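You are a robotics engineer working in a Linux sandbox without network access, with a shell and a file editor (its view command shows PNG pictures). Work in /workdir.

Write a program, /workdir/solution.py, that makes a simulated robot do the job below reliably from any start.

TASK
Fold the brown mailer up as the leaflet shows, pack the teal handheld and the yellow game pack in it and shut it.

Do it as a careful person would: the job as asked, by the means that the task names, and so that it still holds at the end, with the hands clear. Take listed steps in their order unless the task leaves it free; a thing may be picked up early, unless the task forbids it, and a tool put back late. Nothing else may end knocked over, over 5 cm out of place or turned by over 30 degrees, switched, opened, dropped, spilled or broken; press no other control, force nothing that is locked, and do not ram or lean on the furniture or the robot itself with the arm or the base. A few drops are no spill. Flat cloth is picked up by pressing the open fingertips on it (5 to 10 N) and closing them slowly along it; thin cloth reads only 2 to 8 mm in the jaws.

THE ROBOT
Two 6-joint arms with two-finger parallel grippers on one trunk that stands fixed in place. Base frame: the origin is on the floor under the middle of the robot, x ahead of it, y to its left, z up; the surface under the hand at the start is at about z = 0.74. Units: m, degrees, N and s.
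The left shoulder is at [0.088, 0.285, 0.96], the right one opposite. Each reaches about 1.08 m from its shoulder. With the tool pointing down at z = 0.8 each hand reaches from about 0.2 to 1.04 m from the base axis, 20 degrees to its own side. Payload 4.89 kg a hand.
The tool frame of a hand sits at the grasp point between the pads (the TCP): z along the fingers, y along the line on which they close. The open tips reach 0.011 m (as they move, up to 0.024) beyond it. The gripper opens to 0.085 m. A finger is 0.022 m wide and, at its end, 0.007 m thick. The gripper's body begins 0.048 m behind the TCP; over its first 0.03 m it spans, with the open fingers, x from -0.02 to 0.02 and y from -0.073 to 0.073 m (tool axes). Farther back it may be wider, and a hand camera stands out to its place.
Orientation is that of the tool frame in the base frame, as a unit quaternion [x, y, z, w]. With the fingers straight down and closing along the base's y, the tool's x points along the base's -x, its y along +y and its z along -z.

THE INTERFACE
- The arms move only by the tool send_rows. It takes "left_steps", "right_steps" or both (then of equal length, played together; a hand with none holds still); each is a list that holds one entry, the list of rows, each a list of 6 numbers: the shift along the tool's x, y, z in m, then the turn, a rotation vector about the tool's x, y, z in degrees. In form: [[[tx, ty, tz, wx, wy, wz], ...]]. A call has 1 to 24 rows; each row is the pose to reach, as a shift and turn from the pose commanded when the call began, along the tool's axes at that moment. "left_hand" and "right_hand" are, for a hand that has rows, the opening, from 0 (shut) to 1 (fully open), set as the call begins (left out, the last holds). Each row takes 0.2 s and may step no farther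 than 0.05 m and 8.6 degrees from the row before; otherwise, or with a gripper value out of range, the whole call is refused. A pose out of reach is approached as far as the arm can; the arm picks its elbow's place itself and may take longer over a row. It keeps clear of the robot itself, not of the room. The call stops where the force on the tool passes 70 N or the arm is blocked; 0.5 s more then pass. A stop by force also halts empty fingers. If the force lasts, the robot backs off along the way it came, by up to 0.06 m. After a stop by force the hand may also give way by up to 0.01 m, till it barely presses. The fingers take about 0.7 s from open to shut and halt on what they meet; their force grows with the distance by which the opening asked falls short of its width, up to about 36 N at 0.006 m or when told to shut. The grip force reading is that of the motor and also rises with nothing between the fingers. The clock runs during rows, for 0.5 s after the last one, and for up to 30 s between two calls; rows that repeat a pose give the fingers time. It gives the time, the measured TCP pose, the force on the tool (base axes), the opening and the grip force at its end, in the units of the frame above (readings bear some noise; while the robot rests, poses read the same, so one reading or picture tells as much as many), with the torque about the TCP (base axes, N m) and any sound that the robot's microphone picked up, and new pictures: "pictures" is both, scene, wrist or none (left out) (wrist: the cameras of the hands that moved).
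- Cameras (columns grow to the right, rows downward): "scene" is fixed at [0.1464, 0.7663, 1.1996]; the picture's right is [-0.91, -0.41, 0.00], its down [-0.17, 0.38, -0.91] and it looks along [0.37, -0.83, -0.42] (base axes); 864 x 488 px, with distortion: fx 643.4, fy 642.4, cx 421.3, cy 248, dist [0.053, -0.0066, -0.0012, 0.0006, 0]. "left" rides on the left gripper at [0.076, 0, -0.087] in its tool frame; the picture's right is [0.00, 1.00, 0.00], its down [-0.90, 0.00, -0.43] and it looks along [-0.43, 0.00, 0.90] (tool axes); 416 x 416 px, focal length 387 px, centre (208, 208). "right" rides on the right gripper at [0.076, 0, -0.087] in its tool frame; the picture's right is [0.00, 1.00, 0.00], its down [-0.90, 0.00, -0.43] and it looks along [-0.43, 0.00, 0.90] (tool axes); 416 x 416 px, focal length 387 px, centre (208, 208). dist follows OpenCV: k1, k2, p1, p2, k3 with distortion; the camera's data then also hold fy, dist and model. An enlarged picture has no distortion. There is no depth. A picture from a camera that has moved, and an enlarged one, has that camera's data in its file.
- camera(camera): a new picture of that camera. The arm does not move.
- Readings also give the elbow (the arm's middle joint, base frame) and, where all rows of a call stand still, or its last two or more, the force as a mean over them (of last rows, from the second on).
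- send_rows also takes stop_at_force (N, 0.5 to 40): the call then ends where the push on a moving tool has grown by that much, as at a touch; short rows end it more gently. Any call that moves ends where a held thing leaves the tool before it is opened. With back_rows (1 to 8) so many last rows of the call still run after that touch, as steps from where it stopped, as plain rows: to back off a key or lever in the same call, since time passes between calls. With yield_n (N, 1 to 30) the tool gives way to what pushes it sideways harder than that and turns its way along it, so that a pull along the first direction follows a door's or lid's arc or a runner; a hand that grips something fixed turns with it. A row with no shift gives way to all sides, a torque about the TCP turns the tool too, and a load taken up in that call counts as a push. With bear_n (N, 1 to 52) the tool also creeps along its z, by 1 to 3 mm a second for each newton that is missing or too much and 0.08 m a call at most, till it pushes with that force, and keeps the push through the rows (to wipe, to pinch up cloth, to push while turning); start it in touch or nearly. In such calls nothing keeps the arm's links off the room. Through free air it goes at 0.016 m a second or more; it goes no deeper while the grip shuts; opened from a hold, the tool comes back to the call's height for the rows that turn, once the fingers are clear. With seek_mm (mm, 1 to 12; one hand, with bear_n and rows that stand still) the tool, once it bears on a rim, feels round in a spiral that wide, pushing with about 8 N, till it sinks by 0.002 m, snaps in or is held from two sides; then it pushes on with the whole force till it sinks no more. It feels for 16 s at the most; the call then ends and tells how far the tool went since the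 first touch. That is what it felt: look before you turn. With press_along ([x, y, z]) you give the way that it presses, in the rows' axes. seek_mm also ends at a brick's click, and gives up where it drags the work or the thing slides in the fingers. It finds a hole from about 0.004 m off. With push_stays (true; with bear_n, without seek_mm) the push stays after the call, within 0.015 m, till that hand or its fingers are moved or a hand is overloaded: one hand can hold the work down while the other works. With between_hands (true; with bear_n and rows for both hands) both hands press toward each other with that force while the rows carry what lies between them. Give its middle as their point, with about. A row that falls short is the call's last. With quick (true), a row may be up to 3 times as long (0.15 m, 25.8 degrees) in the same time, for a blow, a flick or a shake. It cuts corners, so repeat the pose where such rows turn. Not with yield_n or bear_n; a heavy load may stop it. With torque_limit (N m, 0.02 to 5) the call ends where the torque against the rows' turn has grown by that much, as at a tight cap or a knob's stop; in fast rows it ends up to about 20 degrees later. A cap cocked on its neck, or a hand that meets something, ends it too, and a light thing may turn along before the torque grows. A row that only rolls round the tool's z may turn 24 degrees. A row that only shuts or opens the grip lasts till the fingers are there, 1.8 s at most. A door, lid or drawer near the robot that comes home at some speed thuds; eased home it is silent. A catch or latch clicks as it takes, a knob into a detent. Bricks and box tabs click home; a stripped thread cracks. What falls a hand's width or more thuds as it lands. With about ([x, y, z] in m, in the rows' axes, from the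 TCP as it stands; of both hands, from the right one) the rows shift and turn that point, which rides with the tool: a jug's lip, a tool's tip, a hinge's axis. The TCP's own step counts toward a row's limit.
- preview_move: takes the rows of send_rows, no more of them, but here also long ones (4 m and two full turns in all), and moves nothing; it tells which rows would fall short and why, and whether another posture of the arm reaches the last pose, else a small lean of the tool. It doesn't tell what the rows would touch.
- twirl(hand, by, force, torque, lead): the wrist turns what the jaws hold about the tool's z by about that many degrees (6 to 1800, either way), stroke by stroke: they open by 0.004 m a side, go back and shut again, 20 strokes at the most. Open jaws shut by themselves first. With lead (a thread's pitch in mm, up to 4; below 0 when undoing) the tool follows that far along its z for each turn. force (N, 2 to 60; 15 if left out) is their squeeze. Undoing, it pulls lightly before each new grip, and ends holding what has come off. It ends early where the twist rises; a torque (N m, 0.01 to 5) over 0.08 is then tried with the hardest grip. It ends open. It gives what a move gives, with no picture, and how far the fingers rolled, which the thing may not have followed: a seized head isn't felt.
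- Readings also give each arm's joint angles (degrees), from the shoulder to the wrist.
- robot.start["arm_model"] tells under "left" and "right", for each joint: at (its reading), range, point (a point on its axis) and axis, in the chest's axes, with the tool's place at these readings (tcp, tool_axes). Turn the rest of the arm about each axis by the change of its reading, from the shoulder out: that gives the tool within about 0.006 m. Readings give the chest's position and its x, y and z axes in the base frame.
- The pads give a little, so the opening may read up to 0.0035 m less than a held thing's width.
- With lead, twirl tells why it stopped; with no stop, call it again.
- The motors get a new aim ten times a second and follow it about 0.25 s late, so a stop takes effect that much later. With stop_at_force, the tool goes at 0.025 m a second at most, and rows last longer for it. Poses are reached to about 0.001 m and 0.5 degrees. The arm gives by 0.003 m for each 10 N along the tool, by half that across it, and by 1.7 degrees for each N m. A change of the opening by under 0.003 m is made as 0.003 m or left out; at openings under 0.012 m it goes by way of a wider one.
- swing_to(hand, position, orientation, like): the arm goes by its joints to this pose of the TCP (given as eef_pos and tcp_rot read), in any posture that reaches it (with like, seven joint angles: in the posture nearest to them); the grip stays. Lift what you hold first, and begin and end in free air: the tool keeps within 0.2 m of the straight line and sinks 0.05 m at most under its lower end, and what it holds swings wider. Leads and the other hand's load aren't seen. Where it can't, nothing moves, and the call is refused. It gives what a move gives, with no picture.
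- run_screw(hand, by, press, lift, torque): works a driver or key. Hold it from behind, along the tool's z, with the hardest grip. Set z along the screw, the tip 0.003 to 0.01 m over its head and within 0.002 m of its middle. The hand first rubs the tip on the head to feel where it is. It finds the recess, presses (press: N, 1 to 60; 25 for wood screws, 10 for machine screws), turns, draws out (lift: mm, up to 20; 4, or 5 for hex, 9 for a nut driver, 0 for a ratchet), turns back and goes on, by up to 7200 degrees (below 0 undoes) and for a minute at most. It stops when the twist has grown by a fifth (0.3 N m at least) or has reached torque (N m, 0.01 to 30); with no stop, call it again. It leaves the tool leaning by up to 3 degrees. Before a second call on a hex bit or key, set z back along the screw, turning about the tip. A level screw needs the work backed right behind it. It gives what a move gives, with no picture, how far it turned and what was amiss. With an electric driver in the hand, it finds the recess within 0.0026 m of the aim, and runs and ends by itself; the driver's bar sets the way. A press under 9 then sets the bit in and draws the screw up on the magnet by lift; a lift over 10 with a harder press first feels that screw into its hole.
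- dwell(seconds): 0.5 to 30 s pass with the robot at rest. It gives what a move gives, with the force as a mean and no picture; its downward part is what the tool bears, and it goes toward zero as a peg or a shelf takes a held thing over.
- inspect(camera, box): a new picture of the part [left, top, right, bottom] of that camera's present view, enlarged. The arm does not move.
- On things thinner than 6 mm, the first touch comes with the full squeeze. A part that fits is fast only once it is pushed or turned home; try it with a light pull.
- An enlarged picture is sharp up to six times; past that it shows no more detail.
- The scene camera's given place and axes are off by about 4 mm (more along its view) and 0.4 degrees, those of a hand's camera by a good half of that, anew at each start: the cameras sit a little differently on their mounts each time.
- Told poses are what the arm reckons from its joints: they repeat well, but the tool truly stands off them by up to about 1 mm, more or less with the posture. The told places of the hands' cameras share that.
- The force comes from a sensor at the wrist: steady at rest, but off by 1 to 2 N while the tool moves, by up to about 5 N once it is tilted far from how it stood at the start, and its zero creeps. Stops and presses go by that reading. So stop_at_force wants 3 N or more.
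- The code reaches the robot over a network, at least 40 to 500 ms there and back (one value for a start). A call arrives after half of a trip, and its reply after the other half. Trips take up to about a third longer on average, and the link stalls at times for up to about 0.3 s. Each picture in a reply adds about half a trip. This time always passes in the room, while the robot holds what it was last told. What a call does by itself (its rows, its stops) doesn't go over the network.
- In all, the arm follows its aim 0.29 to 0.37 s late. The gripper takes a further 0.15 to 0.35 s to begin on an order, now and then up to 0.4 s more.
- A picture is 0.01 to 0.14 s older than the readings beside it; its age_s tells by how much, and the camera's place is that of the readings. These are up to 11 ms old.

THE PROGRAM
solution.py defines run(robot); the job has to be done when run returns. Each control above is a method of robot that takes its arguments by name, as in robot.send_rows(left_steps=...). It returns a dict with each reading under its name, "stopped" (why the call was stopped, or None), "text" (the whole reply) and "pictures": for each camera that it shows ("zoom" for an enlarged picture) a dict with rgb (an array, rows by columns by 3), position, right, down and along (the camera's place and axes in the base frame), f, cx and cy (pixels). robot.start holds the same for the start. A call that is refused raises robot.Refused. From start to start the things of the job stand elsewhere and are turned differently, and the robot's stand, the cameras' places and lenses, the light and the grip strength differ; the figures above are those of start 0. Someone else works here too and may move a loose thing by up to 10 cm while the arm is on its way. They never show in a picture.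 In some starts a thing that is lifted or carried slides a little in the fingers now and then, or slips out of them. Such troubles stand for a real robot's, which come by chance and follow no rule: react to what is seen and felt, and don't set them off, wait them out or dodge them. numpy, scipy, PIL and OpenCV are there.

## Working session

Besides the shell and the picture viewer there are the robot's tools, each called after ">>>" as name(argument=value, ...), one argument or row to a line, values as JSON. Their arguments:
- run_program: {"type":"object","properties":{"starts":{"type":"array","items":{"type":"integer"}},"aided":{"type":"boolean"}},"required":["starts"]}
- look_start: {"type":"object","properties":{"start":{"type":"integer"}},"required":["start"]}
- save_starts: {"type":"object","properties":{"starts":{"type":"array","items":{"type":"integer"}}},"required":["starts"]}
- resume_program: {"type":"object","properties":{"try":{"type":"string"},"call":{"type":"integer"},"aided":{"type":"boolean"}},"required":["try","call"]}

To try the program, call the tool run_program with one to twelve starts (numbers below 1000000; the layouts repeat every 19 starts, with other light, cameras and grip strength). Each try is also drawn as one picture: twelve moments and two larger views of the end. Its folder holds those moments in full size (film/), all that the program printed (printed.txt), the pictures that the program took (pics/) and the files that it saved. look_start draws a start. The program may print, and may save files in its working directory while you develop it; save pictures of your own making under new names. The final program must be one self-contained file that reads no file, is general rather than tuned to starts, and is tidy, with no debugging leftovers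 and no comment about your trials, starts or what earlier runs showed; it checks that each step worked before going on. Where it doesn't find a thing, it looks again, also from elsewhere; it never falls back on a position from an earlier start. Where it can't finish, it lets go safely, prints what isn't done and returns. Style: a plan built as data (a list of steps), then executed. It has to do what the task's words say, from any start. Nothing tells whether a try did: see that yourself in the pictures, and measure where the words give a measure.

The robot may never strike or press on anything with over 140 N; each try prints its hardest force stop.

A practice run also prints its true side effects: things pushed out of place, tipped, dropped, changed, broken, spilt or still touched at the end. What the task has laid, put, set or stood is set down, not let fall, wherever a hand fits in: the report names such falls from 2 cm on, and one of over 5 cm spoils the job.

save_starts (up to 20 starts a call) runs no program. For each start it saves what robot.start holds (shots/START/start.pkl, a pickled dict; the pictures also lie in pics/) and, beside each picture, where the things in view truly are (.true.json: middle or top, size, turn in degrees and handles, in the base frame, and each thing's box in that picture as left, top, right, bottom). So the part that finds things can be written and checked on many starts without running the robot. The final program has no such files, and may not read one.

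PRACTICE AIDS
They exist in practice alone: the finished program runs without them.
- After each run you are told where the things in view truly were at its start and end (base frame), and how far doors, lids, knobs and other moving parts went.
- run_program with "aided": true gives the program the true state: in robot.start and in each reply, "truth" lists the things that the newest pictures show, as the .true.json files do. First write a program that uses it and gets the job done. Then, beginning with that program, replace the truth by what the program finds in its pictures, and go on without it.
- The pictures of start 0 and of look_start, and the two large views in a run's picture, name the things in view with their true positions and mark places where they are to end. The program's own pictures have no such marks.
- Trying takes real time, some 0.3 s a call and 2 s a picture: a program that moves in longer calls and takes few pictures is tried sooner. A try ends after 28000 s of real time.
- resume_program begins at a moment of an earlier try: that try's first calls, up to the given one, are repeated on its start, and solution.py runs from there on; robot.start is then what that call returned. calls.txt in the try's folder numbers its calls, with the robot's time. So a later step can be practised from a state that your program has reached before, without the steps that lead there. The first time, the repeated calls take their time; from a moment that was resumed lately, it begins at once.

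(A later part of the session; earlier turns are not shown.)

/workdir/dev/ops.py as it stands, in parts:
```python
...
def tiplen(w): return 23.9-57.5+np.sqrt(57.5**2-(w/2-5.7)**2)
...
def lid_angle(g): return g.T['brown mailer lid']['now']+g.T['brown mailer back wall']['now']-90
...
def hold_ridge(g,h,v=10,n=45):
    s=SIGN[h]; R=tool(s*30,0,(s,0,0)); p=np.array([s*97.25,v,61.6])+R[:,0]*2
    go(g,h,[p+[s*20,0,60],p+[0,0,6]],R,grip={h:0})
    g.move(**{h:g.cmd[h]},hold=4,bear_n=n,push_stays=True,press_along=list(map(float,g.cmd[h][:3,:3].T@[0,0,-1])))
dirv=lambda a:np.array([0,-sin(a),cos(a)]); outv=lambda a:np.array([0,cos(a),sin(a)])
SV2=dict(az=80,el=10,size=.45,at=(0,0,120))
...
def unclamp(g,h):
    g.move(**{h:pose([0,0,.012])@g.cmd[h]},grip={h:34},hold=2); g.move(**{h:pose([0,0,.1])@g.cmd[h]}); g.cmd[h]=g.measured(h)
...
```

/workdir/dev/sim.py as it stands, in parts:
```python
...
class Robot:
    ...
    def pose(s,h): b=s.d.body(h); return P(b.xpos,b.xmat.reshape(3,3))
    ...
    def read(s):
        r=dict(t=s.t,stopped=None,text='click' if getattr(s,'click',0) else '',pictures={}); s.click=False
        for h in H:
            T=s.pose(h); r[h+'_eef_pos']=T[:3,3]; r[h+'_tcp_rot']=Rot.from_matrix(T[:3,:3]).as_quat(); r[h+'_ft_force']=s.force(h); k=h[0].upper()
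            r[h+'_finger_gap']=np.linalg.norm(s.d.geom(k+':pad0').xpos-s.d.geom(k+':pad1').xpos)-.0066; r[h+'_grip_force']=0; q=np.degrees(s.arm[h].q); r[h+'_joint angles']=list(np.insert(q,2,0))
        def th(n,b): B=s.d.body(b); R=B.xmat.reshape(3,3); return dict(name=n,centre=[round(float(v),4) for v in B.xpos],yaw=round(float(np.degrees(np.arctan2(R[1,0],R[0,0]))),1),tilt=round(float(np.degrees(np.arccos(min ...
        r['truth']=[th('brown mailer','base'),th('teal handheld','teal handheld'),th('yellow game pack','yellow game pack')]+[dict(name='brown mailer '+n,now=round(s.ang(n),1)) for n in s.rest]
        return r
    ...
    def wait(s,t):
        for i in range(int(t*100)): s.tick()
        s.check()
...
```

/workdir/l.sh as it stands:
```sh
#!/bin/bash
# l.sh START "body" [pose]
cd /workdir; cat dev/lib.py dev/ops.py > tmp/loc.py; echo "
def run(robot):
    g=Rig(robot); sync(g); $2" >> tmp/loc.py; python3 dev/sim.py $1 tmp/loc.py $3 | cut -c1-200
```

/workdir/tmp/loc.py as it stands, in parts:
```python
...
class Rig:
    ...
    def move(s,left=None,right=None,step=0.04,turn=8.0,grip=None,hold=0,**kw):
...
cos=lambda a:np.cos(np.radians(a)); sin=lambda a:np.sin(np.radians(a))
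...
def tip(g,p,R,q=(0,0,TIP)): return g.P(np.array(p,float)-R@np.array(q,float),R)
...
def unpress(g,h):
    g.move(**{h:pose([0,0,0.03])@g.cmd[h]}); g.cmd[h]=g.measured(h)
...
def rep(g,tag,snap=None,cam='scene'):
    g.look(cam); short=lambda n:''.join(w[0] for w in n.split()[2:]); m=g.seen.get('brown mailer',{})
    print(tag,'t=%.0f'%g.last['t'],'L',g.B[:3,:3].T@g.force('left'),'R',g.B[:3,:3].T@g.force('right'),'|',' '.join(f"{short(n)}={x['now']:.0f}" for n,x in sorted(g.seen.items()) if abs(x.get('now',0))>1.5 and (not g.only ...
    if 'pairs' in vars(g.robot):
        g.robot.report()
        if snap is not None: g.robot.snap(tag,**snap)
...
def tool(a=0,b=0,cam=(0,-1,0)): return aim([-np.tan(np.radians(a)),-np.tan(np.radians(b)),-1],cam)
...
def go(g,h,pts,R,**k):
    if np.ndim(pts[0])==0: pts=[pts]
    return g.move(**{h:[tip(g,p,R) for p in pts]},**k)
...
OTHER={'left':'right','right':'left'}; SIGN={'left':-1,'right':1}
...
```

```bash
cd /workdir; cat dev/ops.py; cat tmp/b.txt
```

```text
SV=dict(az=88,el=8,size=.5,at=(0,30,110)); IV=dict(az=-25,el=28,size=.5,at=(0,10,90)); FV=dict(az=3,el=8,size=.45,at=(0,0,100))
def back_lift(g):
    L=tool(-35); bk=Fold(g,(0,115.4),(0,1),162.1,cam=-1)
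    g.move(left=tip(g,[0,-28,60],L),right=bk.xy(169,80),grip={'left':0,'right':0},hold=2)
    press(g,'left',(0,-28),L)
    g.move(right=bk.xy(168,6)); g.move(right=bk.xy(167,-1),step=0.003)
    g.move(right=[bk.xy(167-8*k/4,-1) for k in range(5)]+[bk.edge(a,0,0,3) for a in (1.5,5,10,15,20,25,30,35,38)],hold=8); rep(g,'p1',SV)
    g.move(right=[bk.xy(175,105)]); rep(g,'free')
    R=tool(45,0,-X); arc=lambda a:[73,56.4+190*cos(a),190*sin(a)-20]
    g.move(right=[tip(g,[120,245,100],R),tip(g,[105,245,12],R)]); go(g,'right',[73,245,11],R,step=0.01); rep(g,'under',dict(az=170,el=15,size=.5,at=(40,200,60)))
    go(g,'right',[arc(a) for a in range(12,91,6)],R); wait(g,3); rep(g,'p2')
    go(g,'right',[arc(a) for a in range(80,49,-10)]+[[150,190,120],[200,130,170]],R); rep(g,'free',SV)
def drag(g,x,y,yaw):
    R=tool(0,0,X)
    g.move(right=[tip(g,[200,150,165],tool(0,0,-Y)),tip(g,[170,205,158],R),tip(g,[0,205,158],R)],grip={'right':85}); go(g,'right',[[0,205,122],[0,170,135],[0,135,155]],R,step=0.02); rep(g,'astride',SV)
    g.move(grip={'right':0},hold=4); g.state('pinch'); rep(g,'pinch',SV)
    p=g.local('right')-[0,56.4,TIP+HT]; r0=np.hypot(p[1],p[2])
    arc=lambda a,r:tip(g,[0,56.4+r*cos(a),HT+r*sin(a)],R)
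    g.move(right=[arc(a,np.interp(a,[63,85],[r0,r0+2])) for a in range(65,101,5)]); wait(g,3); rep(g,'raised',SV)
    g.move(right=[arc(a,r0) for a in range(95,59,-5)]); rep(g,'back'); unpress(g,'left'); go(g,'left',[-200,-20,200],D)
    goal=pose([x,y,0.74],rot(UP,yaw))@np.linalg.inv(g.B)@g.cmd['right']
    g.move(right=goal,step=0.015,turn=5); rep(g,'dragged',SV); g.move(grip={'right':70},hold=3); g.move(right=[g.cmd['right']@pose([0,0,-.055]),pose([0,-.15,.055])@g.cmd['right']]); g.move(right=pose([-.12,-.05,-.04])@g.cmd['right'],grip={'right':0}); rep(g,'drag'); sync(g)
def front_lift(g):
    L=tool(-40); fr=Fold(g,(22,-56.4),(0,-1),58.8)
    g.move(left=tip(g,[22,42,40],L),grip={'left':0})
    g.move(right=[tip(g,[200,-130,160],D),fr.xy(68,80)])
    press(g,'left',(22,42),L)
    g.move(right=fr.xy(66,6)); g.move(right=fr.xy(63,-3.5),step=0.003,hold=1)
    g.move(right=[fr.xy(58.8-8*k/4,-3.5) for k in range(5)]+[fr.xy(58.8*cos(a)-8+a/12,58.8*sin(a)-3) for a in (1.5,3,6,10,15,20,26,32,38,44,50)],hold=4); rep(g,'front')
    g.move(right=[fr.xy(70,45),tip(g,[200,-130,160],D)]); unpress(g,'left')
def bear(g,h,way,d,n):
    g.move(**{h:way},bear_n=n,press_along=list(map(float,g.cmd[h][:3,:3].T@g.B[:3,:3]@d)))
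    g.cmd[h]=g.measured(h)
def back_fold(g):
    L=tool(-35,-15); R=tool(15,36,(1,0,0)); c=Crease([0,56.4,HT],Y)
    g.move(left=tip(g,[0,-42,40],L),right=[tip(g,[230,60,130],tool(0,0,X)),tip(g,[210,170,60],R)]); press(g,'left',(0,-42),L); rep(g,'B2 start',SV)
    go(g,'right',[[150,185,45],[0,175,40],[0,115,44]],R,step=0.03); rep(g,'B2 a',SV)
    go(g,'right',[c.push(a,46,R) for a in range(70,155,7)],R); wait(g,6); rep(g,'B2 b',SV)
    go(g,'right',[c.push(a,46,R) for a in range(130,60,-15)]+[[0,150,45],[200,160,60]],R); rep(g,'B2 c',SV)
    unpress(g,'left')
def front_fold(g):
    L=tool(-32,-8); R=tool(20,-25); c=Crease([22,-56.4,HT],-Y)
    g.move(left=tip(g,[15,18,40],L),right=[tip(g,[230,60,130],tool(0,0,X)),tip(g,[200,-130,130],D),tip(g,[22,-140,60],R)]); press(g,'left',(15,18),L)
    go(g,'right',[[22,-135,8],[22,-105,9],[22,-93,16]]+[c.push(a,46,R) for a in range(63,155,7)],R); wait(g,6); rep(g,'F2',IV)
    go(g,'right',[c.push(a,46,R) for a in range(130,60,-15)]+[[22,-110,80],[200,-130,160]],R); rep(g,'F2 free',SV)
    unpress(g,'left')
def hold_floor(g,h,u=5,lean=28):
    s=SIGN[h]; L=tool(s*lean,-8)
    if g.local(h)[2]<30: unpress(g,h)
    go(g,h,[[-s*u,0,25]] if abs(g.local(h)[0])<80 else [[s*60,-10,130],[-s*u,0,60]],L); press(g,h,(-s*u,0),L)
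def ears(g,h):
    s=SIGN[h]
    for t,R in((1,tool(s*45,-14)),(-1,tool(s*40,0))):
        c=Crease([s*92.5,t*57.5,24],[s,0,0],[0,-t,0])
        go(g,h,[[s*190,t*40,110],[s*190,t*90,45],[s*130,t*90,24]]+[c.push(a,34,R) for a in range(0,157,12)],R); wait(g,4); rep(g,'ear',IV)
        go(g,h,[c.push(a,34,R) for a in range(144,70,-18)]+[[s*150,t*25,60]],R); rep(g,'ear free')
def side_up(g,h):
    s=SIGN[h]; V=tool(); E=lambda x,z:[s*(158+x+5.5),0,z]
    go(g,h,[E(69,70),E(68,6)],V); go(g,h,E(65,-3.5),V,step=0.003,hold=1)
    go(g,h,[E(60.3-6*k/3,-3.5) for k in range(4)]+[E(60.3*cos(a)-6+a/15,60.3*sin(a)-3) for a in (1.5,3,6,10,15,20,26,32,38,44,50,56,60)],V,hold=6); rep(g,'side p1',FV)
    go(g,h,[E(70,60)],V); rep(g,'free')
    R=tool(s*35); arc=lambda a,r:[s*(95.9+r*cos(a)),0,r*sin(a)]
    g.move(**{h:[tip(g,E(75,40),R),tip(g,E(60,6),R),tip(g,E(42,6),R)]}); rep(g,'under',FV)
    lean=lambda a:tool(s*np.interp(a,[60,105],[35,15]))
    g.move(**{h:[tip(g,arc(a,np.interp(a,[5,40],[108,96])),lean(a)) for a in range(8,49,5)]}); rep(g,'half',FV)
def side_in(g,h):
    s=SIGN[h]; V=tool()
    def inner(u,z,w,lean=0):
        R=tool(s*lean); return tip(g,[s*u,0,z],R,(0,-s*np.sign(R[0,1])*(w/2+5.5),tiplen(w)))
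    def open_at(ui,z,w): return g.P([s*(ui+w/2),0,z+tiplen(w)],V)
    W=36
    g.move(**{h:[inner(95.9+r*cos(a),r*sin(a),W,l) for a,r,l in((56,92,33),(64,88,30),(72,84,26),(80,80,22),(88,77,18),(95,75.5,14))]},grip={h:W}); rep(g,'up',FV)
    for u,z,l in((81,71,9),(74,65,4),(68,55,0),(65,43,0)):
        g.move(**{h:inner(u,z,W,l)},step=0.006); rep(g,f'roll {u}',FV)
    for u,z,w in((70,30,28),(77,21,20),(80,18,14)):
        g.move(**{h:inner(u,z,w)},grip={h:w},step=0.005,hold=1); rep(g,f'in {w}',FV)
    at=lambda v,z,lean,w:tip(g,[s*(97.25-w/2),v,z],tool(0,lean))
    g.move(**{h:[at(5,24,-10,14),at(30,28,-46,14)]},step=0.01); rep(g,'tilted',IV)
    g.move(**{h:at(30,17,-46,10)},grip={h:0},step=0.003,hold=3); rep(g,'shut')
    dn=list(map(float,g.cmd[h][:3,:3].T@[0,0,-1]))
    g.move(**{h:g.cmd[h]},hold=12,bear_n=52,press_along=dn); print(g.notes()); rep(g,'bear',IV)
    g.move(**{h:g.cmd[h]},hold=12,grip={h:12.5},bear_n=52,press_along=dn); print(g.notes()); rep(g,'bear',IV)
    side_out(g,h)
def side_out(g,h):
    s=SIGN[h]; V=tool()
    g.move(**{h:pose([0,0,.025])@g.cmd[h]}); g.move(**{h:pose([0,0,.07])@g.cmd[h]},grip={h:30}); g.cmd[h]=g.measured(h); rep(g,'side done',IV)
def tiplen(w): return 23.9-57.5+np.sqrt(57.5**2-(w/2-5.7)**2)
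def hold2(g,h,u=25,lean=18):
    s=SIGN[h]; L=tool(s*lean,-3,(s,-.47,0))
    if g.local(h)[2]<30: unpress(g,h)
    go(g,h,[[s*u,0,25]] if abs(g.local(h)[0])<60 and g.local(h)[2]<80 else [[s*60,-20,130],[s*u,0,60]],L); press(g,h,(s*u,0),L)
def lid_angle(g): return g.T['brown mailer lid']['now']+g.T['brown mailer back wall']['now']-90
def wing(g,h,top=172):
    s=SIGN[h]; f=lid_angle(g); d=np.array([0,-sin(f),cos(f)]); n=np.array([0,-cos(f),-sin(f)])
    c=Crease(np.array([s*84.5,56.4,60.35])+36*d,[s,0,0],n); R=lambda a:tool(s*45,np.interp(a,[0,150],[8,-10]))
    way=lambda A:[tip(g,c.push(a,33,R(a)),R(a)) for a in A]
    g.move(**{h:[tip(g,[s*200,40,130],R(0)),tip(g,c.push(0,33,R(0))+[s*70,32,15],R(0)),tip(g,c.push(0,33,R(0))+[0,28,0],R(0))]},grip={h:0}); rep(g,'behind',IV)
    g.move(**{h:way(np.linspace(0,90,9))}); rep(g,'wing 90',IV)
    g.move(**{h:way(np.linspace(100,top,8))}); wait(g,4); rep(g,'wing',IV)
    g.move(**{h:way(np.linspace(top-15,75,6))+[tip(g,[s*170,20,130],R(90))]}); rep(g,'wing free',IV)
def hold_ridge(g,h,v=10,n=45):
    s=SIGN[h]; R=tool(s*30,0,(s,0,0)); p=np.array([s*97.25,v,61.6])+R[:,0]*2
    go(g,h,[p+[s*20,0,60],p+[0,0,6]],R,grip={h:0})
    g.move(**{h:g.cmd[h]},hold=4,bear_n=n,push_stays=True,press_along=list(map(float,g.cmd[h][:3,:3].T@[0,0,-1])))
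dirv=lambda a:np.array([0,-sin(a),cos(a)]); outv=lambda a:np.array([0,cos(a),sin(a)])
SV2=dict(az=80,el=10,size=.45,at=(0,0,120))
def clamp(g,h,v=-15):
    s=SIGN[h]; R=tool(0,-15)
    go(g,h,[[s*92.45,v-20,110],[s*92.45,v-16,70]],R,grip={h:34}); go(g,h,[s*92.45,v,10],R)
    g.move(grip={h:0},hold=3)
    g.move(**{h:g.cmd[h]},hold=6,bear_n=45,push_stays=True,press_along=list(map(float,g.cmd[h][:3,:3].T@[0,0,-1])))
def unclamp(g,h):
    g.move(**{h:pose([0,0,.012])@g.cmd[h]},grip={h:34},hold=2); g.move(**{h:pose([0,0,.1])@g.cmd[h]}); g.cmd[h]=g.measured(h)
def flap_fold(g,h,u=30):
    s=SIGN[h]; H0=np.array([s*u,56.4,60.35]); f0=lid_angle(g)
    def at(f,t,du=0,r=14): return tip(g,H0+109.5*dirv(f)+r*dirv(t)+[du,0,0],aim(-dirv(t)-[s*.3,0,0],(s,0,0)),(0,0,TIP))
    g.move(**{h:[tip(g,[s*200,30,190],tool(0,0,(s,0,0))),at(f0,0,s*150,17),at(f0,0,0,17)]},grip={h:70}); rep(g,'astride',SV2)
    g.move(grip={h:0},hold=4); rep(g,'pinch',SV2)
    g.move(**{h:[at(f0+(-60-f0)*k/8,58*k/8,0,17) for k in range(1,9)]}); wait(g,4); rep(g,'flap',SV2)
    g.move(**{h:[at(-60+26*k/4,58-24*k/4,0,17) for k in range(1,5)]}); rep(g,'back',SV2)
    g.move(grip={h:40},hold=3); g.move(**{h:at(-34,34,20,80)}); rep(g,'flap free',SV2)
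def shut(g,h,u=15):
    W=48; H0=np.array([u,56.4,60.35]); s=SIGN[h]
    def finger(p,t,y):
        R=tool(0,-t,(s,0,0)); k=np.sign(R[1,1]); return tip(g,p,R,(0,k*y,tiplen(W)))
    flap=lambda f,x,r:H0+109.5*dirv(f)+r*dirv(f+x)+HT*outv(f+x)
    lid=lambda f,r:H0+r*dirv(f)+HT*outv(f)
    f0=lid_angle(g); b=W/2
    g.move(**{h:[finger(lid(f0,80)+[s*170,15,60],0,b),finger(lid(f0,80)+[0,25,75],0,b),finger(lid(f0,80)+[0,25,0],0,b)]},grip={h:W}); rep(g,'behind',SV2)
g.only='l tf llw rlw bw lwt rwt'.split(); go(g,'left',[-220,-20,170],D); unpress(g,'right'); go(g,'right',[[60,-20,130]],D); clamp(g,'right'); wing(g,'left'); unclamp(g,'right'); go(g,'right',[[220,-20,150]],D); clamp(g,'left'); wing(g,'right'); flap_fold(g,'right')
```

>>> resume_program(
  try="041_start4",
  call=211,
  aided=true,
)

```text
start 4: the program ran to its end; ended at 387 s after 45 calls; force stops 0; side effects: return box is still touched; return box left side is still touched; return box left inner is still touched; picture: runs/042_start4/film.png
truly, at the start (base frame, m): brown mailer middle [0.49, 0.09, 0.741], turned -96.0 degrees; teal handheld middle [0.609, -0.185, 0.749], turned 32.0 degrees; brown mailer inside top [0.494, 0.09, 0.743], turned -96.0 degrees; yellow game pack middle [0.657, 0.272, 0.748], turned -140.0 degrees; yellow cloth middle [0.69, -0.363, 0.756], its own corners [[0.665, -0.295, 0.741], [0.614, -0.378, 0.741], [0.744, -0.483, 0.741], [0.784, -0.305, 0.741]], 34% lying open; brown mailer right lid wing middle [0.649, -0.034, 0.741], turned to 0.0 degrees (shut 90.0, open 0.0); brown mailer right back ear middle [0.561, -0.036, 0.741], turned to 0.0 degrees (shut 90.0, open 0.0); brown mailer right inner wall middle [0.469, -0.1, 0.741], turned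 to 0.0 degrees (shut 90.0, open 0.0); mailer leaflet middle [0.927, -0.043, 0.873], turned -97.0 degrees; brown mailer right wall top middle [0.473, -0.068, 0.741], turned to 0.0 degrees (shut 90.0, open 0.0); brown mailer left inner wall middle [0.51, 0.279, 0.741], turned to 0.0 degrees (shut 90.0, open 0.0); brown mailer right outer wall middle [0.476, -0.035, 0.741], turned to -0.0 degrees (shut 90.0, open 0.0); brown mailer left wall top middle [0.507, 0.247, 0.741], turned to 0.0 degrees (shut 90.0, open 0.0); brown mailer left back ear middle [0.586, 0.198, 0.741], turned to 0.0 degrees (shut 90.0, open 0.0); brown mailer left lid wing middle [0.671, 0.177, 0.741], turned to 0.0 degrees (shut 90.0, open 0.0); brown mailer left outer wall middle [0.503, 0.215, 0.741], turned to -0.0 degrees (shut 90.0, open 0.0)
truly, at the end (base frame, m): brown mailer middle [0.469, 0.017, 0.741], turned -95.0 degrees; teal handheld middle [0.609, -0.185, 0.749], turned 32.0 degrees; brown mailer inside top [0.472, 0.017, 0.743], turned -95.0 degrees; brown mailer left outer wall middle [0.477, 0.113, 0.771], turned to 89.6 degrees (shut 90.0, open 0.0); brown mailer left inner wall middle [0.476, 0.106, 0.771], turned to 88.8 degrees (shut 90.0, open 0.0); brown mailer left wall top middle [0.477, 0.109, 0.8], turned to 91.7 degrees (shut 90.0, open 0.0); brown mailer left back ear middle [0.508, 0.107, 0.769], turned to 89.5 degrees (shut 90.0, open 0.0); brown mailer tuck flap middle [0.565, 0.009, 0.916], turned to 66.6 degrees (shut 90.0, open 0.0); brown mailer front wall middle [0.412, 0.022, 0.771], turned to 89.6 degrees (shut 90.0, open 0.0); brown mailer right lid wing middle [0.527, -0.071, 0.859], turned to 95.5 degrees (shut 90.0, open 0.0); brown mailer back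 wall middle [0.525, 0.012, 0.771], turned to 90.5 degrees (shut 90.0, open 0.0); brown mailer left lid wing middle [0.542, 0.094, 0.859], turned to 94.9 degrees (shut 90.0, open 0.0); brown mailer lid middle [0.552, 0.01, 0.848], turned to -31.4 degrees (shut 90.0, open 0.0); brown mailer right inner wall middle [0.461, -0.071, 0.772], turned to 92.9 degrees (shut 90.0, open 0.0); brown mailer right wall top middle [0.46, -0.075, 0.801], turned to 86.4 degrees (shut 90.0, open 0.0); brown mailer right outer wall middle [0.46, -0.079, 0.771], turned to 89.5 degrees (shut 90.0, open 0.0)
truly, parts that move: brown mailer right lid wing turns from 90 (shut) to 0 (open) degrees: 0 at the start, 0 to 165.6 on the way, 95.5 at the end; brown mailer right back ear turns from 90 (shut) to 0 (open) degrees: 0 at the start, 0 to 89.7 on the way, 89.5 at the end; brown mailer right inner wall turns from 90 (shut) to 0 (open) degrees: 0 at the start, 0 to 92.9 on the way, 92.9 at the end; brown mailer right wall top turns from 90 (shut) to 0 (open) degrees: 0 at the start, 0 to 94.3 on the way, 86.4 at the end; brown mailer left inner wall turns from 90 (shut) to 0 (open) degrees: 0 at the start, 0 to 88.8 on the way, 88.8 at the end; brown mailer right outer wall turns from 90 (shut) to 0 (open) degrees: -0 at the start, -0 to 90.2 on the way, 89.5 at the end; brown mailer left wall top turns from 90 (shut) to 0 (open) degrees: 0 at the start, 0 to 92.1 on the way, 91.7 at the end; brown mailer left back ear turns from 90 (shut) to 0 (open) degrees: 0 at the start, -7.6 to 156.5 on the way, 89.5 at the end
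behind t=327 L [-0.5  0.2  1.3] R [ 3.7 -4.4 46. ] | bw=89 lwt=92 l=-17 rwt=88 tf=8 | [0.467, 0.019, 0.741] -95.0 0
wing 90 t=329 L [-3.1  1.   0.9] R [ 4.5 -3.6 45.6] | bw=91 lwt=92 l=-9 rwt=88 tf=8 | [0.467, 0.02, 0.743] -95.0 1
wing t=336 L [-1.4 -1.5  1.2] R [ 3.5 -3.6 45.2] | bw=89 lwt=92 l=-21 rwt=88 tf=8 | [0.467, 0.02, 0.741] -95.0 0
wing free t=339 L [-0.4  0.5  0.8] R [ 5.8 -4.4 44. ] | bw=89 lwt=92 l=-19 rwt=88 tf=8 | [0.467, 0.02, 0.741] -95.0 0
behind t=354 L [-2.4 -4.6 42.6] R [ 1.1 -1.1 -0.6] | bw=89 llw=95 lwt=92 l=-19 rwt=87 | [0.468, 0.018, 0.741] -95.0 0
wing 90 t=357 L [-3.  -4.5 43.7] R [ 2.5 -1.1 -0.4] | bw=91 lwt=92 l=-9 rlw=89 rwt=87 | [0.467, 0.018, 0.743] -95.0 1
wing t=364 L [-2.1 -4.2 44.5] R [ 1.7 -2.7  0.7] | bw=90 l=-21 rlw=164 rwt=87 | [0.468, 0.018, 0.741] -95.0 0
wing free t=367 L [-1.6 -4.1 43. ] R [ 0.6 -2.   0. ] | bw=90 llw=95 lwt=92 rlw=96 rwt=87 | [0.468, 0.017, 0.741] -95.0 0
astride t=373 L [-1.8 -3.7 45.7] R [ 0.8 -1.   0. ] | bw=90 llw=95 lwt=92 l=-18 rlw=96 rwt=87 tf=8 | [0.468, 0.017, 0.741] -95.0 0
pinch t=375 L [-1.7 -3.  44.4] R [ 0.8 -3.7 -0.2] | bw=89 llw=95 lwt=92 l=-17 rlw=96 rwt=87 tf=17 | [0.469, 0.017, 0.742] -95.0 0
flap t=382 L [-1.1 -2.4 44.5] R [-1.6 -0.7  9.5] | bw=90 l=-57 rlw=96 rwt=86 tf=116 | [0.468, 0.017, 0.741] -95.0 0
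back t=384 L [-1.7 -2.7 44.4] R [ 1.  -1.2  4.9] | bw=90 llw=95 lwt=92 l=-33 rlw=96 rwt=86 tf=67 | [0.468, 0.017, 0.741] -95.0 0
flap free t=387 L [-0.8 -1.1 42.8] R [-0.3 -2.3  1.8] | bw=90 llw=95 lwt=92 l=-31 rlw=96 rwt=86 tf=67 | [0.469, 0.017, 0.741] -95.0 0
```

View /workdir/runs/042_start4/film.png

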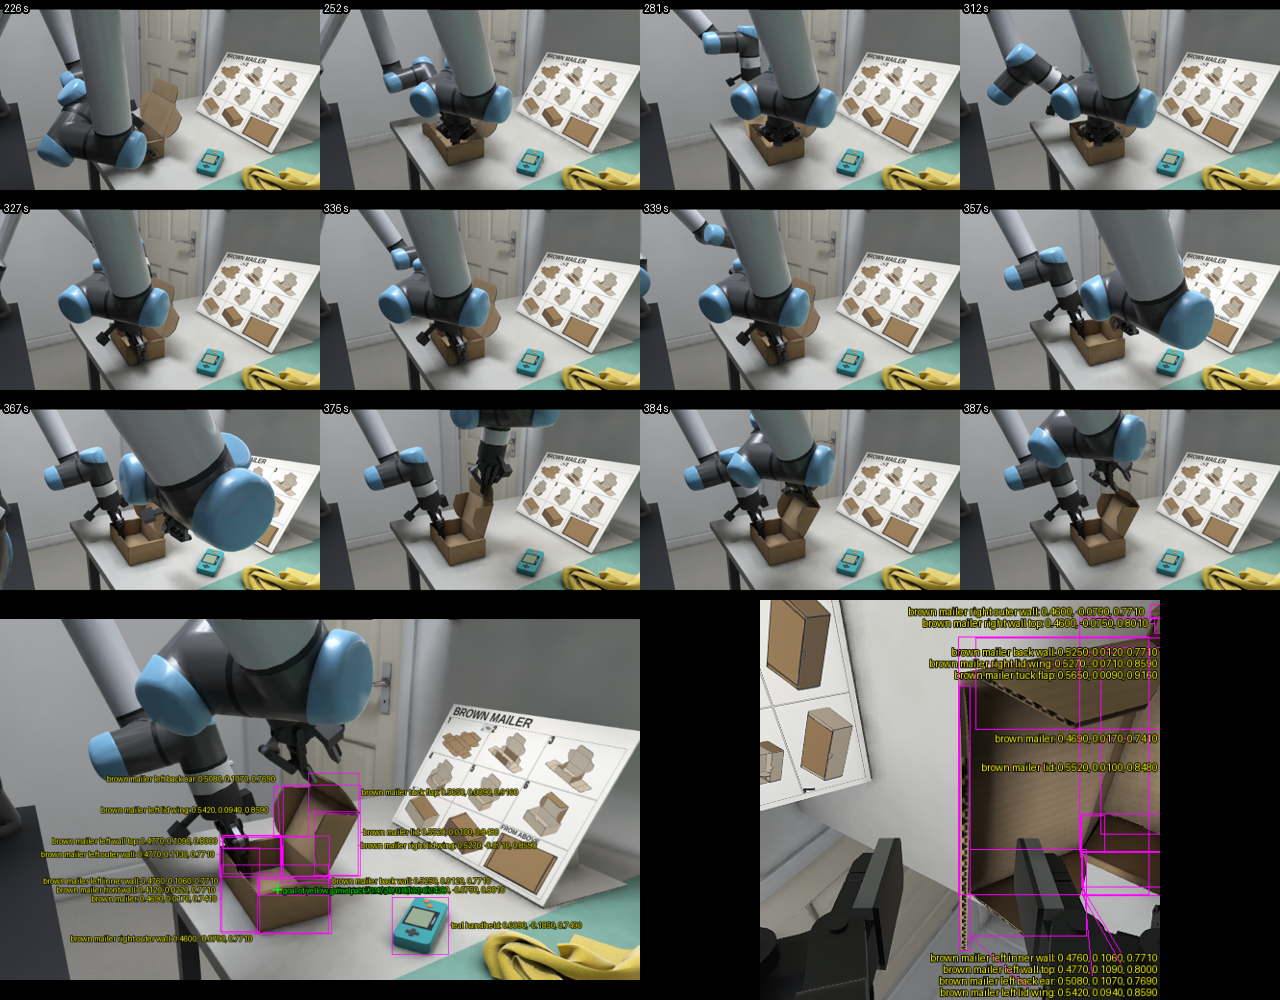

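```bash
cd /workdir
python3 - <<'E'
s=open('dev/ops.py').read()
i=s.index('def shut(')
s=s[:i]+'''def lid_pre(g,h,u=25):
    s=SIGN[h]; H0=np.array([s*u,56.4,60.35]); f0=lid_angle(g); R=D
    def at(f,r=88):
        p=H0+r*dirv(f)+HT*outv(f); k=H0+109.5*dirv(f)+HT*outv(f)
        return [p[0],max(p[1],k[1])+11,p[2]]
    p=np.array(at(f0))
    go(g,h,[p+[s*150,0,70],p+[s*100,18,10],p+[0,18,0]],R,grip={h:0}); rep(g,'behind',SV2)
    go(g,h,[at(f) for f in np.linspace(f0,20,6)],R); rep(g,'20',SV2)
    go(g,h,[at(f) for f in np.linspace(25,78,9)],R,step=0.01); wait(g,3); rep(g,'78',SV2)
    go(g,h,[at(f) for f in np.linspace(70,20,6)]+[np.array(at(20))+[0,10,60]],R); rep(g,'lid free',SV2)
def shut(g,h,u=20):
    W=48; s=SIGN[h]; H0=np.array([s*u,56.4,60.35])
    def rear(p,t):
        R=tool(0,-t,(s,0,0)); k=np.sign(R[1,1]); return tip(g,p,R,(0,k*W/2,tiplen(W)))
    lid=lambda f,r:H0+r*dirv(f)+HT*outv(f)
    def vee(f,x,t):
        K=H0+109.5*dirv(f); c=np.array([0,cos(t),sin(t)])
        sg,rho=np.linalg.solve(np.column_stack([-dirv(f),-dirv(f+x)])[1:],(W*c-HT*outv(f)+HT*outv(f+x))[1:])
        print('vee',f,x,t,'sigma %.0f rho %.0f'%(sg,rho))
        return rear(lid(f,109.5-sg),t)
    f0=lid_angle(g); T=vee(f0,67,-20)
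    g.move(**{h:[pose([0,0,.05])@T,pose([0,0,.015])@T]},grip={h:W}); rep(g,'over',SV2)
    g.move(**{h:[vee(f0,67,-20),vee(43,85,-5),vee(50,102,10),vee(56,116,22)]},step=0.006,turn=5); rep(g,'vee',SV2)
    g.move(**{h:[vee(62,118,22),vee(70,110,20)]},step=0.004); rep(g,'in',SV2)
    g.move(**{h:[rear(lid(73,80),15),rear(lid(75,94),15)]},step=0.006); rep(g,'past',SV2)
    g.move(**{h:[rear(lid(f,94),15) for f in (80,85,89,92.5)]},step=0.005); wait(g,4); rep(g,'down',SV2)
    g.move(**{h:pose([0,0,.06])@g.cmd[h]},step=0.01); rep(g,'off',SV2)
'''
s=s.replace("g.move(**{h:g.cmd[h]},hold=4,bear_n=n,push_stays=True,press_along=list(map(float,g.cmd[h][:3,:3].T@[0,0,-1])))\ndirv","g.move(**{h:g.cmd[h]},hold=4,bear_n=n,push_stays=True,press_along=list(map(float,g.cmd[h][:3,:3].T@g.B[:3,:3]@[-s*sin(15),0,-cos(15)])))\ndirv")
s=s.replace("def hold_ridge(g,h,v=10,n=45)","def hold_ridge(g,h,v=10,n=35)")
open('dev/ops.py','w').write(s)
E
./l.sh flap "g.only='l tf llw rlw bw lwt rwt'.split(); go(g,'right',[[180,100,230]],tool(0,0,(1,0,0))); unclamp(g,'left'); hold_ridge(g,'left'); lid_pre(g,'right'); shut(g,'right'); unpress(g,'left'); wait(g,5); rep(g,'end',SV2)"
```

```text
behind t=345 L [-7.5  4.3 35. ] R [-0.  0.  0.] | bw=90 llw=92 lwt=90 l=-36 rlw=87 rwt=90 tf=65 | [0.4718, 0.0099, 0.7414] -89.5 0.1
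   near: L:link~front wall=1 L:link~left inner wall=2 L:link~left outer wall=2 L:link~left wall top=3
   touch: L:pad>b=54 L:pad>low=30 L:pad>liw=33 L:pad>lwt=22 | peak 49 0
20 t=347 L [-6.1  2.  34.5] R [0.  1.4 0.5] | bw=91 llw=92 lwt=90 l=20 rlw=87 rwt=90 tf=65 | [0.4712, 0.0094, 0.7413] -89.6 0.1
   near: R:link~tuck flap=2
   touch: L:pad>lwt=21 R:pad>l=2 | peak 36 2
78 t=354 L [-3.4  2.6 35.2] R [-0.5  0.3  1.5] | bw=91 llw=92 lwt=90 l=77 rlw=88 rwt=90 tf=65 | [0.4724, 0.0063, 0.7414] -89.0 0.1
   touch: R:pad>l=3 L:pad>lwt=24 L:pad>low=23 | peak 38 3
lid free t=356 L [-3.5  3.9 35.4] R [-0.  0.  0.] | bw=90 llw=92 lwt=90 l=39 rlw=87 rwt=90 tf=65 | [0.4731, 0.0057, 0.7413] -88.7 0.1
   touch: R:pad>l=2 L:pad>low=24 | peak 37 2
vee 38.39999999999998 67 -20 sigma 29 rho 26
over t=360 L [-13.8  -0.   33.6] R [-0.  0.  0.] | bw=90 llw=92 lwt=90 l=39 rlw=87 rwt=90 tf=65 | [0.4732, -0.0062, 0.7415] -88.7 0.1
   touch: L:pad>low=29 | peak 37 0
vee 38.39999999999998 67 -20 sigma 29 rho 26
vee 43 85 -5 sigma 32 rho 31
vee 50 102 10 sigma 37 rho 36
vee 56 116 22 sigma 44 rho 42
vee t=363 L [-12.8  -0.   32.8] R [-0.1 -1.3  1.5] | bw=91 llw=92 lwt=90 l=68 rlw=88 rwt=90 tf=68 | [0.4925, -0.0071, 0.7415] -90.1 0.1
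   touch: R:pad>l=1 R:pad>tf=4 | peak 37 3
vee 62 118 22 sigma 48 rho 39
vee 70 110 20 sigma 46 rho 31
in t=364 L [-12.6  -0.   32.8] R [0.1 0.9 1.7] | bw=91 llw=92 lwt=90 l=74 rlw=88 rwt=90 tf=65 | [0.4934, -0.0072, 0.7422] -90.1 0.8
   touch: R:pad>tf=2 R:pad>l=2 | peak 35 2
past t=366 L [-12.3  -0.   32.9] R [0.2 0.1 1.7] | bw=91 llw=92 lwt=90 l=76 rlw=88 rwt=90 tf=65 | [0.4888, -0.0069, 0.7624] -90.2 21.9
   touch: R:pad>l=2 | peak 35 2
down t=372 L [-11.4  -0.   33.2] R [-4.3 -1.2 32.8] | bw=92 llw=92 lwt=90 l=87 rlw=88 rwt=90 tf=55 | [0.4869, -0.0053, 0.7676] -89.9 28.0
   touch: R:pad>l=29 | peak 35 37
off t=374 L [-11.2  -0.   33.2] R [0.  0.1 1.2] | bw=91 llw=92 lwt=90 l=55 rlw=88 rwt=90 tf=65 | [0.4888, -0.0054, 0.764] -89.9 23.6
   touch: R:pad>l=7 | peak 35 33
end t=380 L [-1.3  0.6 -1.5] R [ 0.8 -0.6  1.7] | bw=91 llw=92 lwt=90 l=60 rlw=88 rwt=90 tf=65 | [0.4885, -0.0063, 0.7732] -90.2 26.6
   touch: L:pad>low=2 R:pad>l=2 | peak 35 3
   touch:  | peak 0 0
t=380
```

```bash
cd /workdir; python3 - <<'E'
s=open('dev/ops.py').read()
s=s.replace("R=tool(s*30,0,(s,0,0)); p=np.array([s*97.25,v,61.6])+R[:,0]*2","R=tool(s*16,5,(s,0,0)); p=np.array([s*97.25,v,61.6])+R[:,0]*3")
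s=s.replace("[-s*sin(15),0,-cos(15)]","[0,0,-1]")
open('dev/ops.py','w').write(s)
E
./l.sh flap "g.only='l tf llw rlw bw lwt rwt'.split(); go(g,'right',[[180,100,230]],tool(0,0,(1,0,0))); unclamp(g,'left'); hold_ridge(g,'left'); lid_pre(g,'right'); shut(g,'right'); unpress(g,'left'); wait(g,5); rep(g,'end',SV2)"
```

```text
behind t=345 L [-0. -0.  0.] R [-0.  0.  0.] | bw=89 llw=92 lwt=90 l=-36 rlw=87 rwt=90 tf=65 | [0.4707, 0.0102, 0.7414] -89.3 0.1
   near: L:link~front wall=1 L:link~left inner wall=2 L:link~left outer wall=2 L:link~left wall top=3
   touch: L:pad>b=54 L:pad>low=36 L:pad>liw=33 | peak 49 0
20 t=347 L [-11.   -0.5  35. ] R [ 0.1 -0.1  0.2] | bw=90 llw=92 lwt=90 l=-31 rlw=87 rwt=90 tf=65 | [0.3302, 0.0828, 0.8112] -166.2 46.9
   near: L:block~left lid wing=-0 L:link~left outer wall=-0 L:coupler~left outer wall=-0 R:cam~tuck flap=-0 R:coupler~tuck flap=-0 L:coupler~left wall top=0 R:link~tuck flap=2 L:link~left wall top=4
   touch: R:pad>l=3 L:block>llw=21 R:back>l=17 R:back>tf=14 L:link>low=2 L:pad>low=14 L:coupler>low=6 R:cam>tf=0 | peak 38 17
78 t=354 L [-9.1 -0.5 35. ] R [0. 0. 0.] | bw=89 llw=92 lwt=90 l=-44 rlw=87 rwt=90 tf=65 | [0.2444, 0.1169, 0.7902] -131.5 59.9
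   near: R:cam~right lid wing=-0 R:cam~tuck flap=-0 R:coupler~tuck flap=-0
   touch: R:cam>tf=16 R:back>tf=17 R:cam>rlw=22 R:coupler>tf=7 | peak 37 30
lid free t=356 L [-8.6 -0.4 35. ] R [0. 0. 0.] | bw=89 llw=92 lwt=90 l=-44 rlw=87 rwt=90 tf=65 | [0.2444, 0.1169, 0.7902] -131.5 59.9
   touch:  | peak 36 0
vee -45.300000000000004 67 -20 sigma -40 rho 46
over t=360 L [-7.8 -0.4 35. ] R [0. 0. 0.] | bw=89 llw=92 lwt=90 l=-44 rlw=87 rwt=90 tf=65 | [0.2444, 0.1169, 0.7902] -131.5 59.9
   near: R:w3~shelf=14
   touch:  | peak 36 0
vee -45.300000000000004 67 -20 sigma -40 rho 46
vee 43 85 -5 sigma 32 rho 31
vee 50 102 10 sigma 37 rho 36
vee 56 116 22 sigma 44 rho 42
vee t=369 L [-6.1 -0.4 35. ] R [0. 0. 0.] | bw=89 llw=92 lwt=90 l=-44 rlw=87 rwt=90 tf=65 | [0.2444, 0.1169, 0.7902] -131.5 59.9
   touch:  | peak 36 0
vee 62 118 22 sigma 48 rho 39
vee 70 110 20 sigma 46 rho 31
in t=370 L [-5.9 -0.4 35. ] R [0. 0. 0.] | bw=89 llw=92 lwt=90 l=-44 rlw=87 rwt=90 tf=65 | [0.2444, 0.1169, 0.7902] -131.5 59.9
   touch:  | peak 36 0
past t=372 L [-5.6 -0.4 35. ] R [0. 0. 0.] | bw=89 llw=92 lwt=90 l=-44 rlw=87 rwt=90 tf=65 | [0.2444, 0.1169, 0.7902] -131.5 59.9
   touch:  | peak 35 0
down t=378 L [-4.7 -0.4 35. ] R [0. 0. 0.] | bw=89 llw=92 lwt=90 l=-44 rlw=87 rwt=90 tf=65 | [0.2444, 0.1169, 0.7902] -131.5 59.9
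   touch:  | peak 35 0
off t=380 L [-4.5 -0.4 35. ] R [0. 0. 0.] | bw=89 llw=92 lwt=90 l=-44 rlw=87 rwt=90 tf=65 | [0.2444, 0.1169, 0.7902] -131.5 59.9
   touch:  | peak 35 0
end t=386 L [-0. -0.  0.] R [0. 0. 0.] | bw=89 llw=92 lwt=90 l=-44 rlw=87 rwt=90 tf=65 | [0.2443, 0.1169, 0.7902] -131.5 59.9
   touch:  | peak 35 0
   touch:  | peak 0 0
t=386
```

```bash
cd /workdir; ./l.sh flap "g.only='l tf llw rlw bw lwt rwt'.split(); go(g,'right',[[180,100,230]],tool(0,0,(1,0,0))); unclamp(g,'left'); rep(g,'un',FV); hold_ridge(g,'left'); g.state(); rep(g,'h',FV); wait(g,1); g.state(); rep(g,'h',FV); wait(g,5);g.state(); rep(g,'h',FV)"; grep -n "bear" dev/sim.py | head -20
```

```text
un t=335 L [-0.  0.  0.] R [-0.  0.  0.] | bw=89 llw=92 lwt=90 l=-36 rlw=87 rwt=90 tf=65 | [0.4694, 0.012, 0.7414] -90.1 0.0
   near: L:link~front wall=1 L:link~left inner wall=2 L:link~left outer wall=2 L:link~left wall top=3
   touch: L:pad>b=54 L:pad>low=30 L:pad>liw=33 | peak 49 0
 t=341.1 L p[-106.9   12.2   80.1] f[-1.8  1.8 36.1] g-4.6 R p[180.  100.  253.7] f[-0.  0.  0.] g39.0 ['']
h t=341 L [-1.7  0.2 34.2] R [-0.  0.  0.] | bw=88 llw=92 lwt=90 l=-36 rlw=87 rwt=90 tf=65 | [0.4698, 0.0118, 0.7413] -89.9 0.1
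   touch: L:pad>low=36 | peak 37 0
 t=342.2 L p[-107.    12.1   80. ] f[-1.9  0.8 34.2] g-4.5 R p[180.  100.  253.7] f[-0.  0.  0.] g39.0 ['']
h t=342 L [-1.9  0.8 34.2] R [-0.  0.  0.] | bw=89 llw=92 lwt=90 l=-36 rlw=87 rwt=90 tf=65 | [0.47, 0.0116, 0.7413] -89.7 0.1
   touch: L:pad>low=33 | peak 37 0
 t=347.2 L p[-106.6   12.2   26.2] f[ 0.5  1.5 35. ] g-4.5 R p[180.  100.  253.7] f[-0.  0.  0.] g39.0 ['']
h t=347 L [ 0.5  1.5 35. ] R [-0.  0.  0.] | bw=89 llw=92 lwt=90 l=-36 rlw=87 rwt=90 tf=65 | [0.4707, 0.0102, 0.7414] -89.3 0.1
   near: L:link~left outer wall=3
   touch:  | peak 37 0
   touch:  | peak 0 0
t=347
88:        s.cmd={h:P(st[h+'_eef_pos'],Rot.from_quat(st[h+'_tcp_rot']).as_matrix()) for h in H}; s.aim=copy.deepcopy(s.cmd); s.off={h:np.zeros(3) for h in H}; s.bear={h:None for h in H}; s.grip={h:0. for h in H}
115:            if s.bear[h]: dr,n=s.bear[h]; s.off[h]+=dr*np.clip((n+s.force(h)@dr)*.002,-.03,.03)*.01
148:    def send_rows(s,bear_n=None,push_stays=False,press_along=(0,0,1),stop_at_force=None,**k):
152:                s.cmd[h][:3,3]+=s.off[h]; s.aim[h]=s.cmd[h].copy(); s.off[h]=np.zeros(3); s.bear[h]=(s.cmd[h][:3,:3]@np.array(press_along,float),bear_n) if bear_n else None
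163:        s.wait(.5+(.8 if bear_n else 0))
165:            if not push_stays: s.bear[h]=None
```

View /workdir/tmp/sim.png

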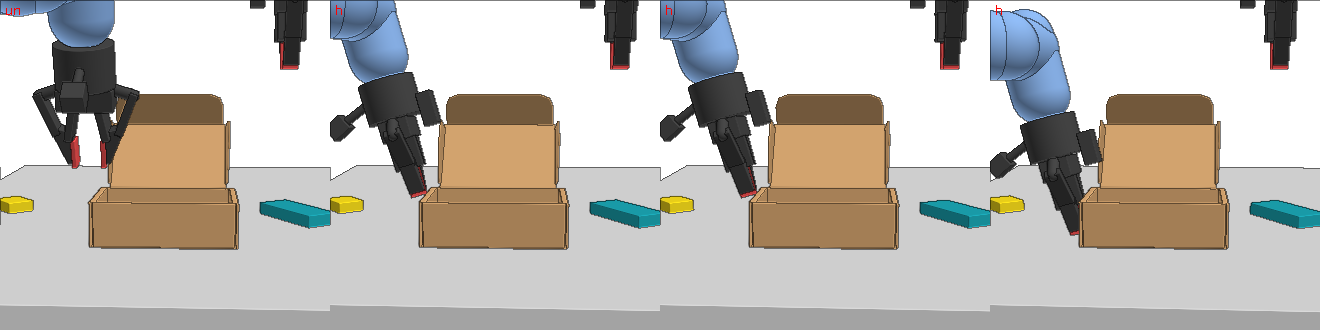

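```bash
cd /workdir; python3 - <<'E'
s=open('dev/ops.py').read()
i=s.index('def hold_ridge'); j=s.index('dirv=lambda')
s=s[:i]+'''def hold_ridge(g,h,v=5,n=24,lean=45):
    s=SIGN[h]; R=tool(s*lean,0); p=np.array([s*(93.8-5.5*cos(lean)),v,61.6+5.5*sin(lean)])
    go(g,h,[p+[s*30,0,50],p+[s*.5,0,4]],R,grip={h:0},hold=1)
    g.move(**{h:g.cmd[h]},hold=5,bear_n=n,push_stays=True,press_along=list(map(float,g.cmd[h][:3,:3].T@g.B[:3,:3]@[-s*sin(10),0,-cos(10)])))
'''+s[j:]
s=s.replace("rep(g,'past',SV2)\n","rep(g,'past',SV2)\n    unpress(g,OTHER[h]); g.move(**{OTHER[h]:tip(g,[-s*200,0,150],tool(-s*30))})\n")
open('dev/ops.py','w').write(s)
E
cat > tmp/b.txt <<'E'
g.only='l tf llw rlw bw lwt rwt'.split(); go(g,'right',[[180,100,230]],tool(0,0,(1,0,0))); unclamp(g,'left'); hold_ridge(g,'left'); lid_pre(g,'right'); shut(g,'right'); wait(g,10); rep(g,'end',SV2)
E
./l.sh flap "$(cat tmp/b.txt)"
```

```text
behind t=345 L [-5.8  4.2 23.1] R [-0.  0.  0.] | bw=89 llw=92 lwt=90 l=-36 rlw=87 rwt=90 tf=65 | [0.4713, 0.0104, 0.7414] -89.8 0.1
   near: L:link~front wall=1 L:link~left inner wall=2 L:link~left outer wall=2 L:link~left wall top=3
   touch: L:pad>b=54 L:pad>low=30 L:pad>liw=33 L:pad>lwt=9 | peak 49 0
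20 t=346 L [-6.3  2.2 23.1] R [-0.3  1.1  0.9] | bw=91 llw=92 lwt=90 l=20 rlw=87 rwt=90 tf=65 | [0.4709, 0.0101, 0.7414] -89.9 0.1
   near: R:link~tuck flap=2
   touch: R:pad>tf=7 L:pad>low=10 L:pad>lwt=9 R:pad>l=4 | peak 25 3
78 t=353 L [-8.2  3.9 23.1] R [-1.3 -0.2  2.1] | bw=91 llw=92 lwt=90 l=77 rlw=88 rwt=90 tf=65 | [0.4714, 0.0093, 0.7414] -89.9 0.1
   touch: R:pad>l=3 L:pad>low=13 L:pad>lwt=10 | peak 25 3
lid free t=356 L [-7.4  4.4 22.9] R [-0.  0.  0.] | bw=91 llw=92 lwt=90 l=39 rlw=87 rwt=90 tf=65 | [0.4717, 0.0089, 0.7414] -89.9 0.1
   touch: R:pad>l=3 L:pad>low=13 L:pad>lwt=10 | peak 25 2
vee 39.400000000000006 67 -20 sigma 30 rho 26
over t=359 L [-8.6  3.6 22.9] R [-0.  0.  0.] | bw=90 llw=92 lwt=90 l=39 rlw=87 rwt=90 tf=65 | [0.4722, 0.0082, 0.7414] -89.8 0.1
   touch: L:pad>low=23 L:pad>lwt=10 | peak 25 0
vee 39.400000000000006 67 -20 sigma 30 rho 26
vee 43 85 -5 sigma 32 rho 31
vee 50 102 10 sigma 37 rho 36
vee 56 116 22 sigma 44 rho 42
vee t=362 L [-6.4  5.8 22.8] R [ 2.8 -6.4  3.1] | bw=82 llw=92 lwt=90 l=75 rlw=88 rwt=90 tf=85 | [0.475, 0.0067, 0.7414] -88.8 0.1
   touch: L:pad>low=23 R:pad>l=2 R:pad>tf=9 | peak 26 10
vee 62 118 22 sigma 48 rho 39
vee 70 110 20 sigma 46 rho 31
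in t=363 L [-3.6 -0.2  2.2] R [ 1.6 -0.1  2.1] | bw=91 llw=92 lwt=90 l=74 rlw=88 rwt=90 tf=66 | [0.4908, -0.0009, 0.7415] -86.8 0.1
   touch: R:pad>tf=3 L:back>low=7 R:pad>l=2 | peak 25 8
past t=365 L [-9.2  0.  22.7] R [0.3 0.4 1.9] | bw=91 llw=92 lwt=90 l=76 rlw=88 rwt=90 tf=65 | [0.4822, -0.0029, 0.7571] -90.2 16.2
   touch: R:pad>l=2 | peak 26 3
down t=374 L [-0.  0. -0.] R [-1.4  4.4 34. ] | bw=92 llw=92 lwt=90 l=87 rlw=88 rwt=90 tf=55 | [0.4815, -0.0037, 0.7597] -90.5 19.2
   touch: R:pad>l=29 L:back>low=0 | peak 25 37
off t=376 L [-0.  0. -0.] R [-0.   0.2  1.2] | bw=91 llw=92 lwt=90 l=55 rlw=88 rwt=90 tf=65 | [0.4812, -0.0038, 0.7606] -90.5 19.9
   touch: R:pad>l=4 | peak 0 34
end t=386 L [-0.  0. -0.] R [-0.   0.2  1.3] | bw=91 llw=92 lwt=90 l=55 rlw=88 rwt=90 tf=65 | [0.4812, -0.0038, 0.7606] -90.5 19.9
   touch: R:pad>l=1 | peak 0 1
   touch:  | peak 0 0
t=386
```

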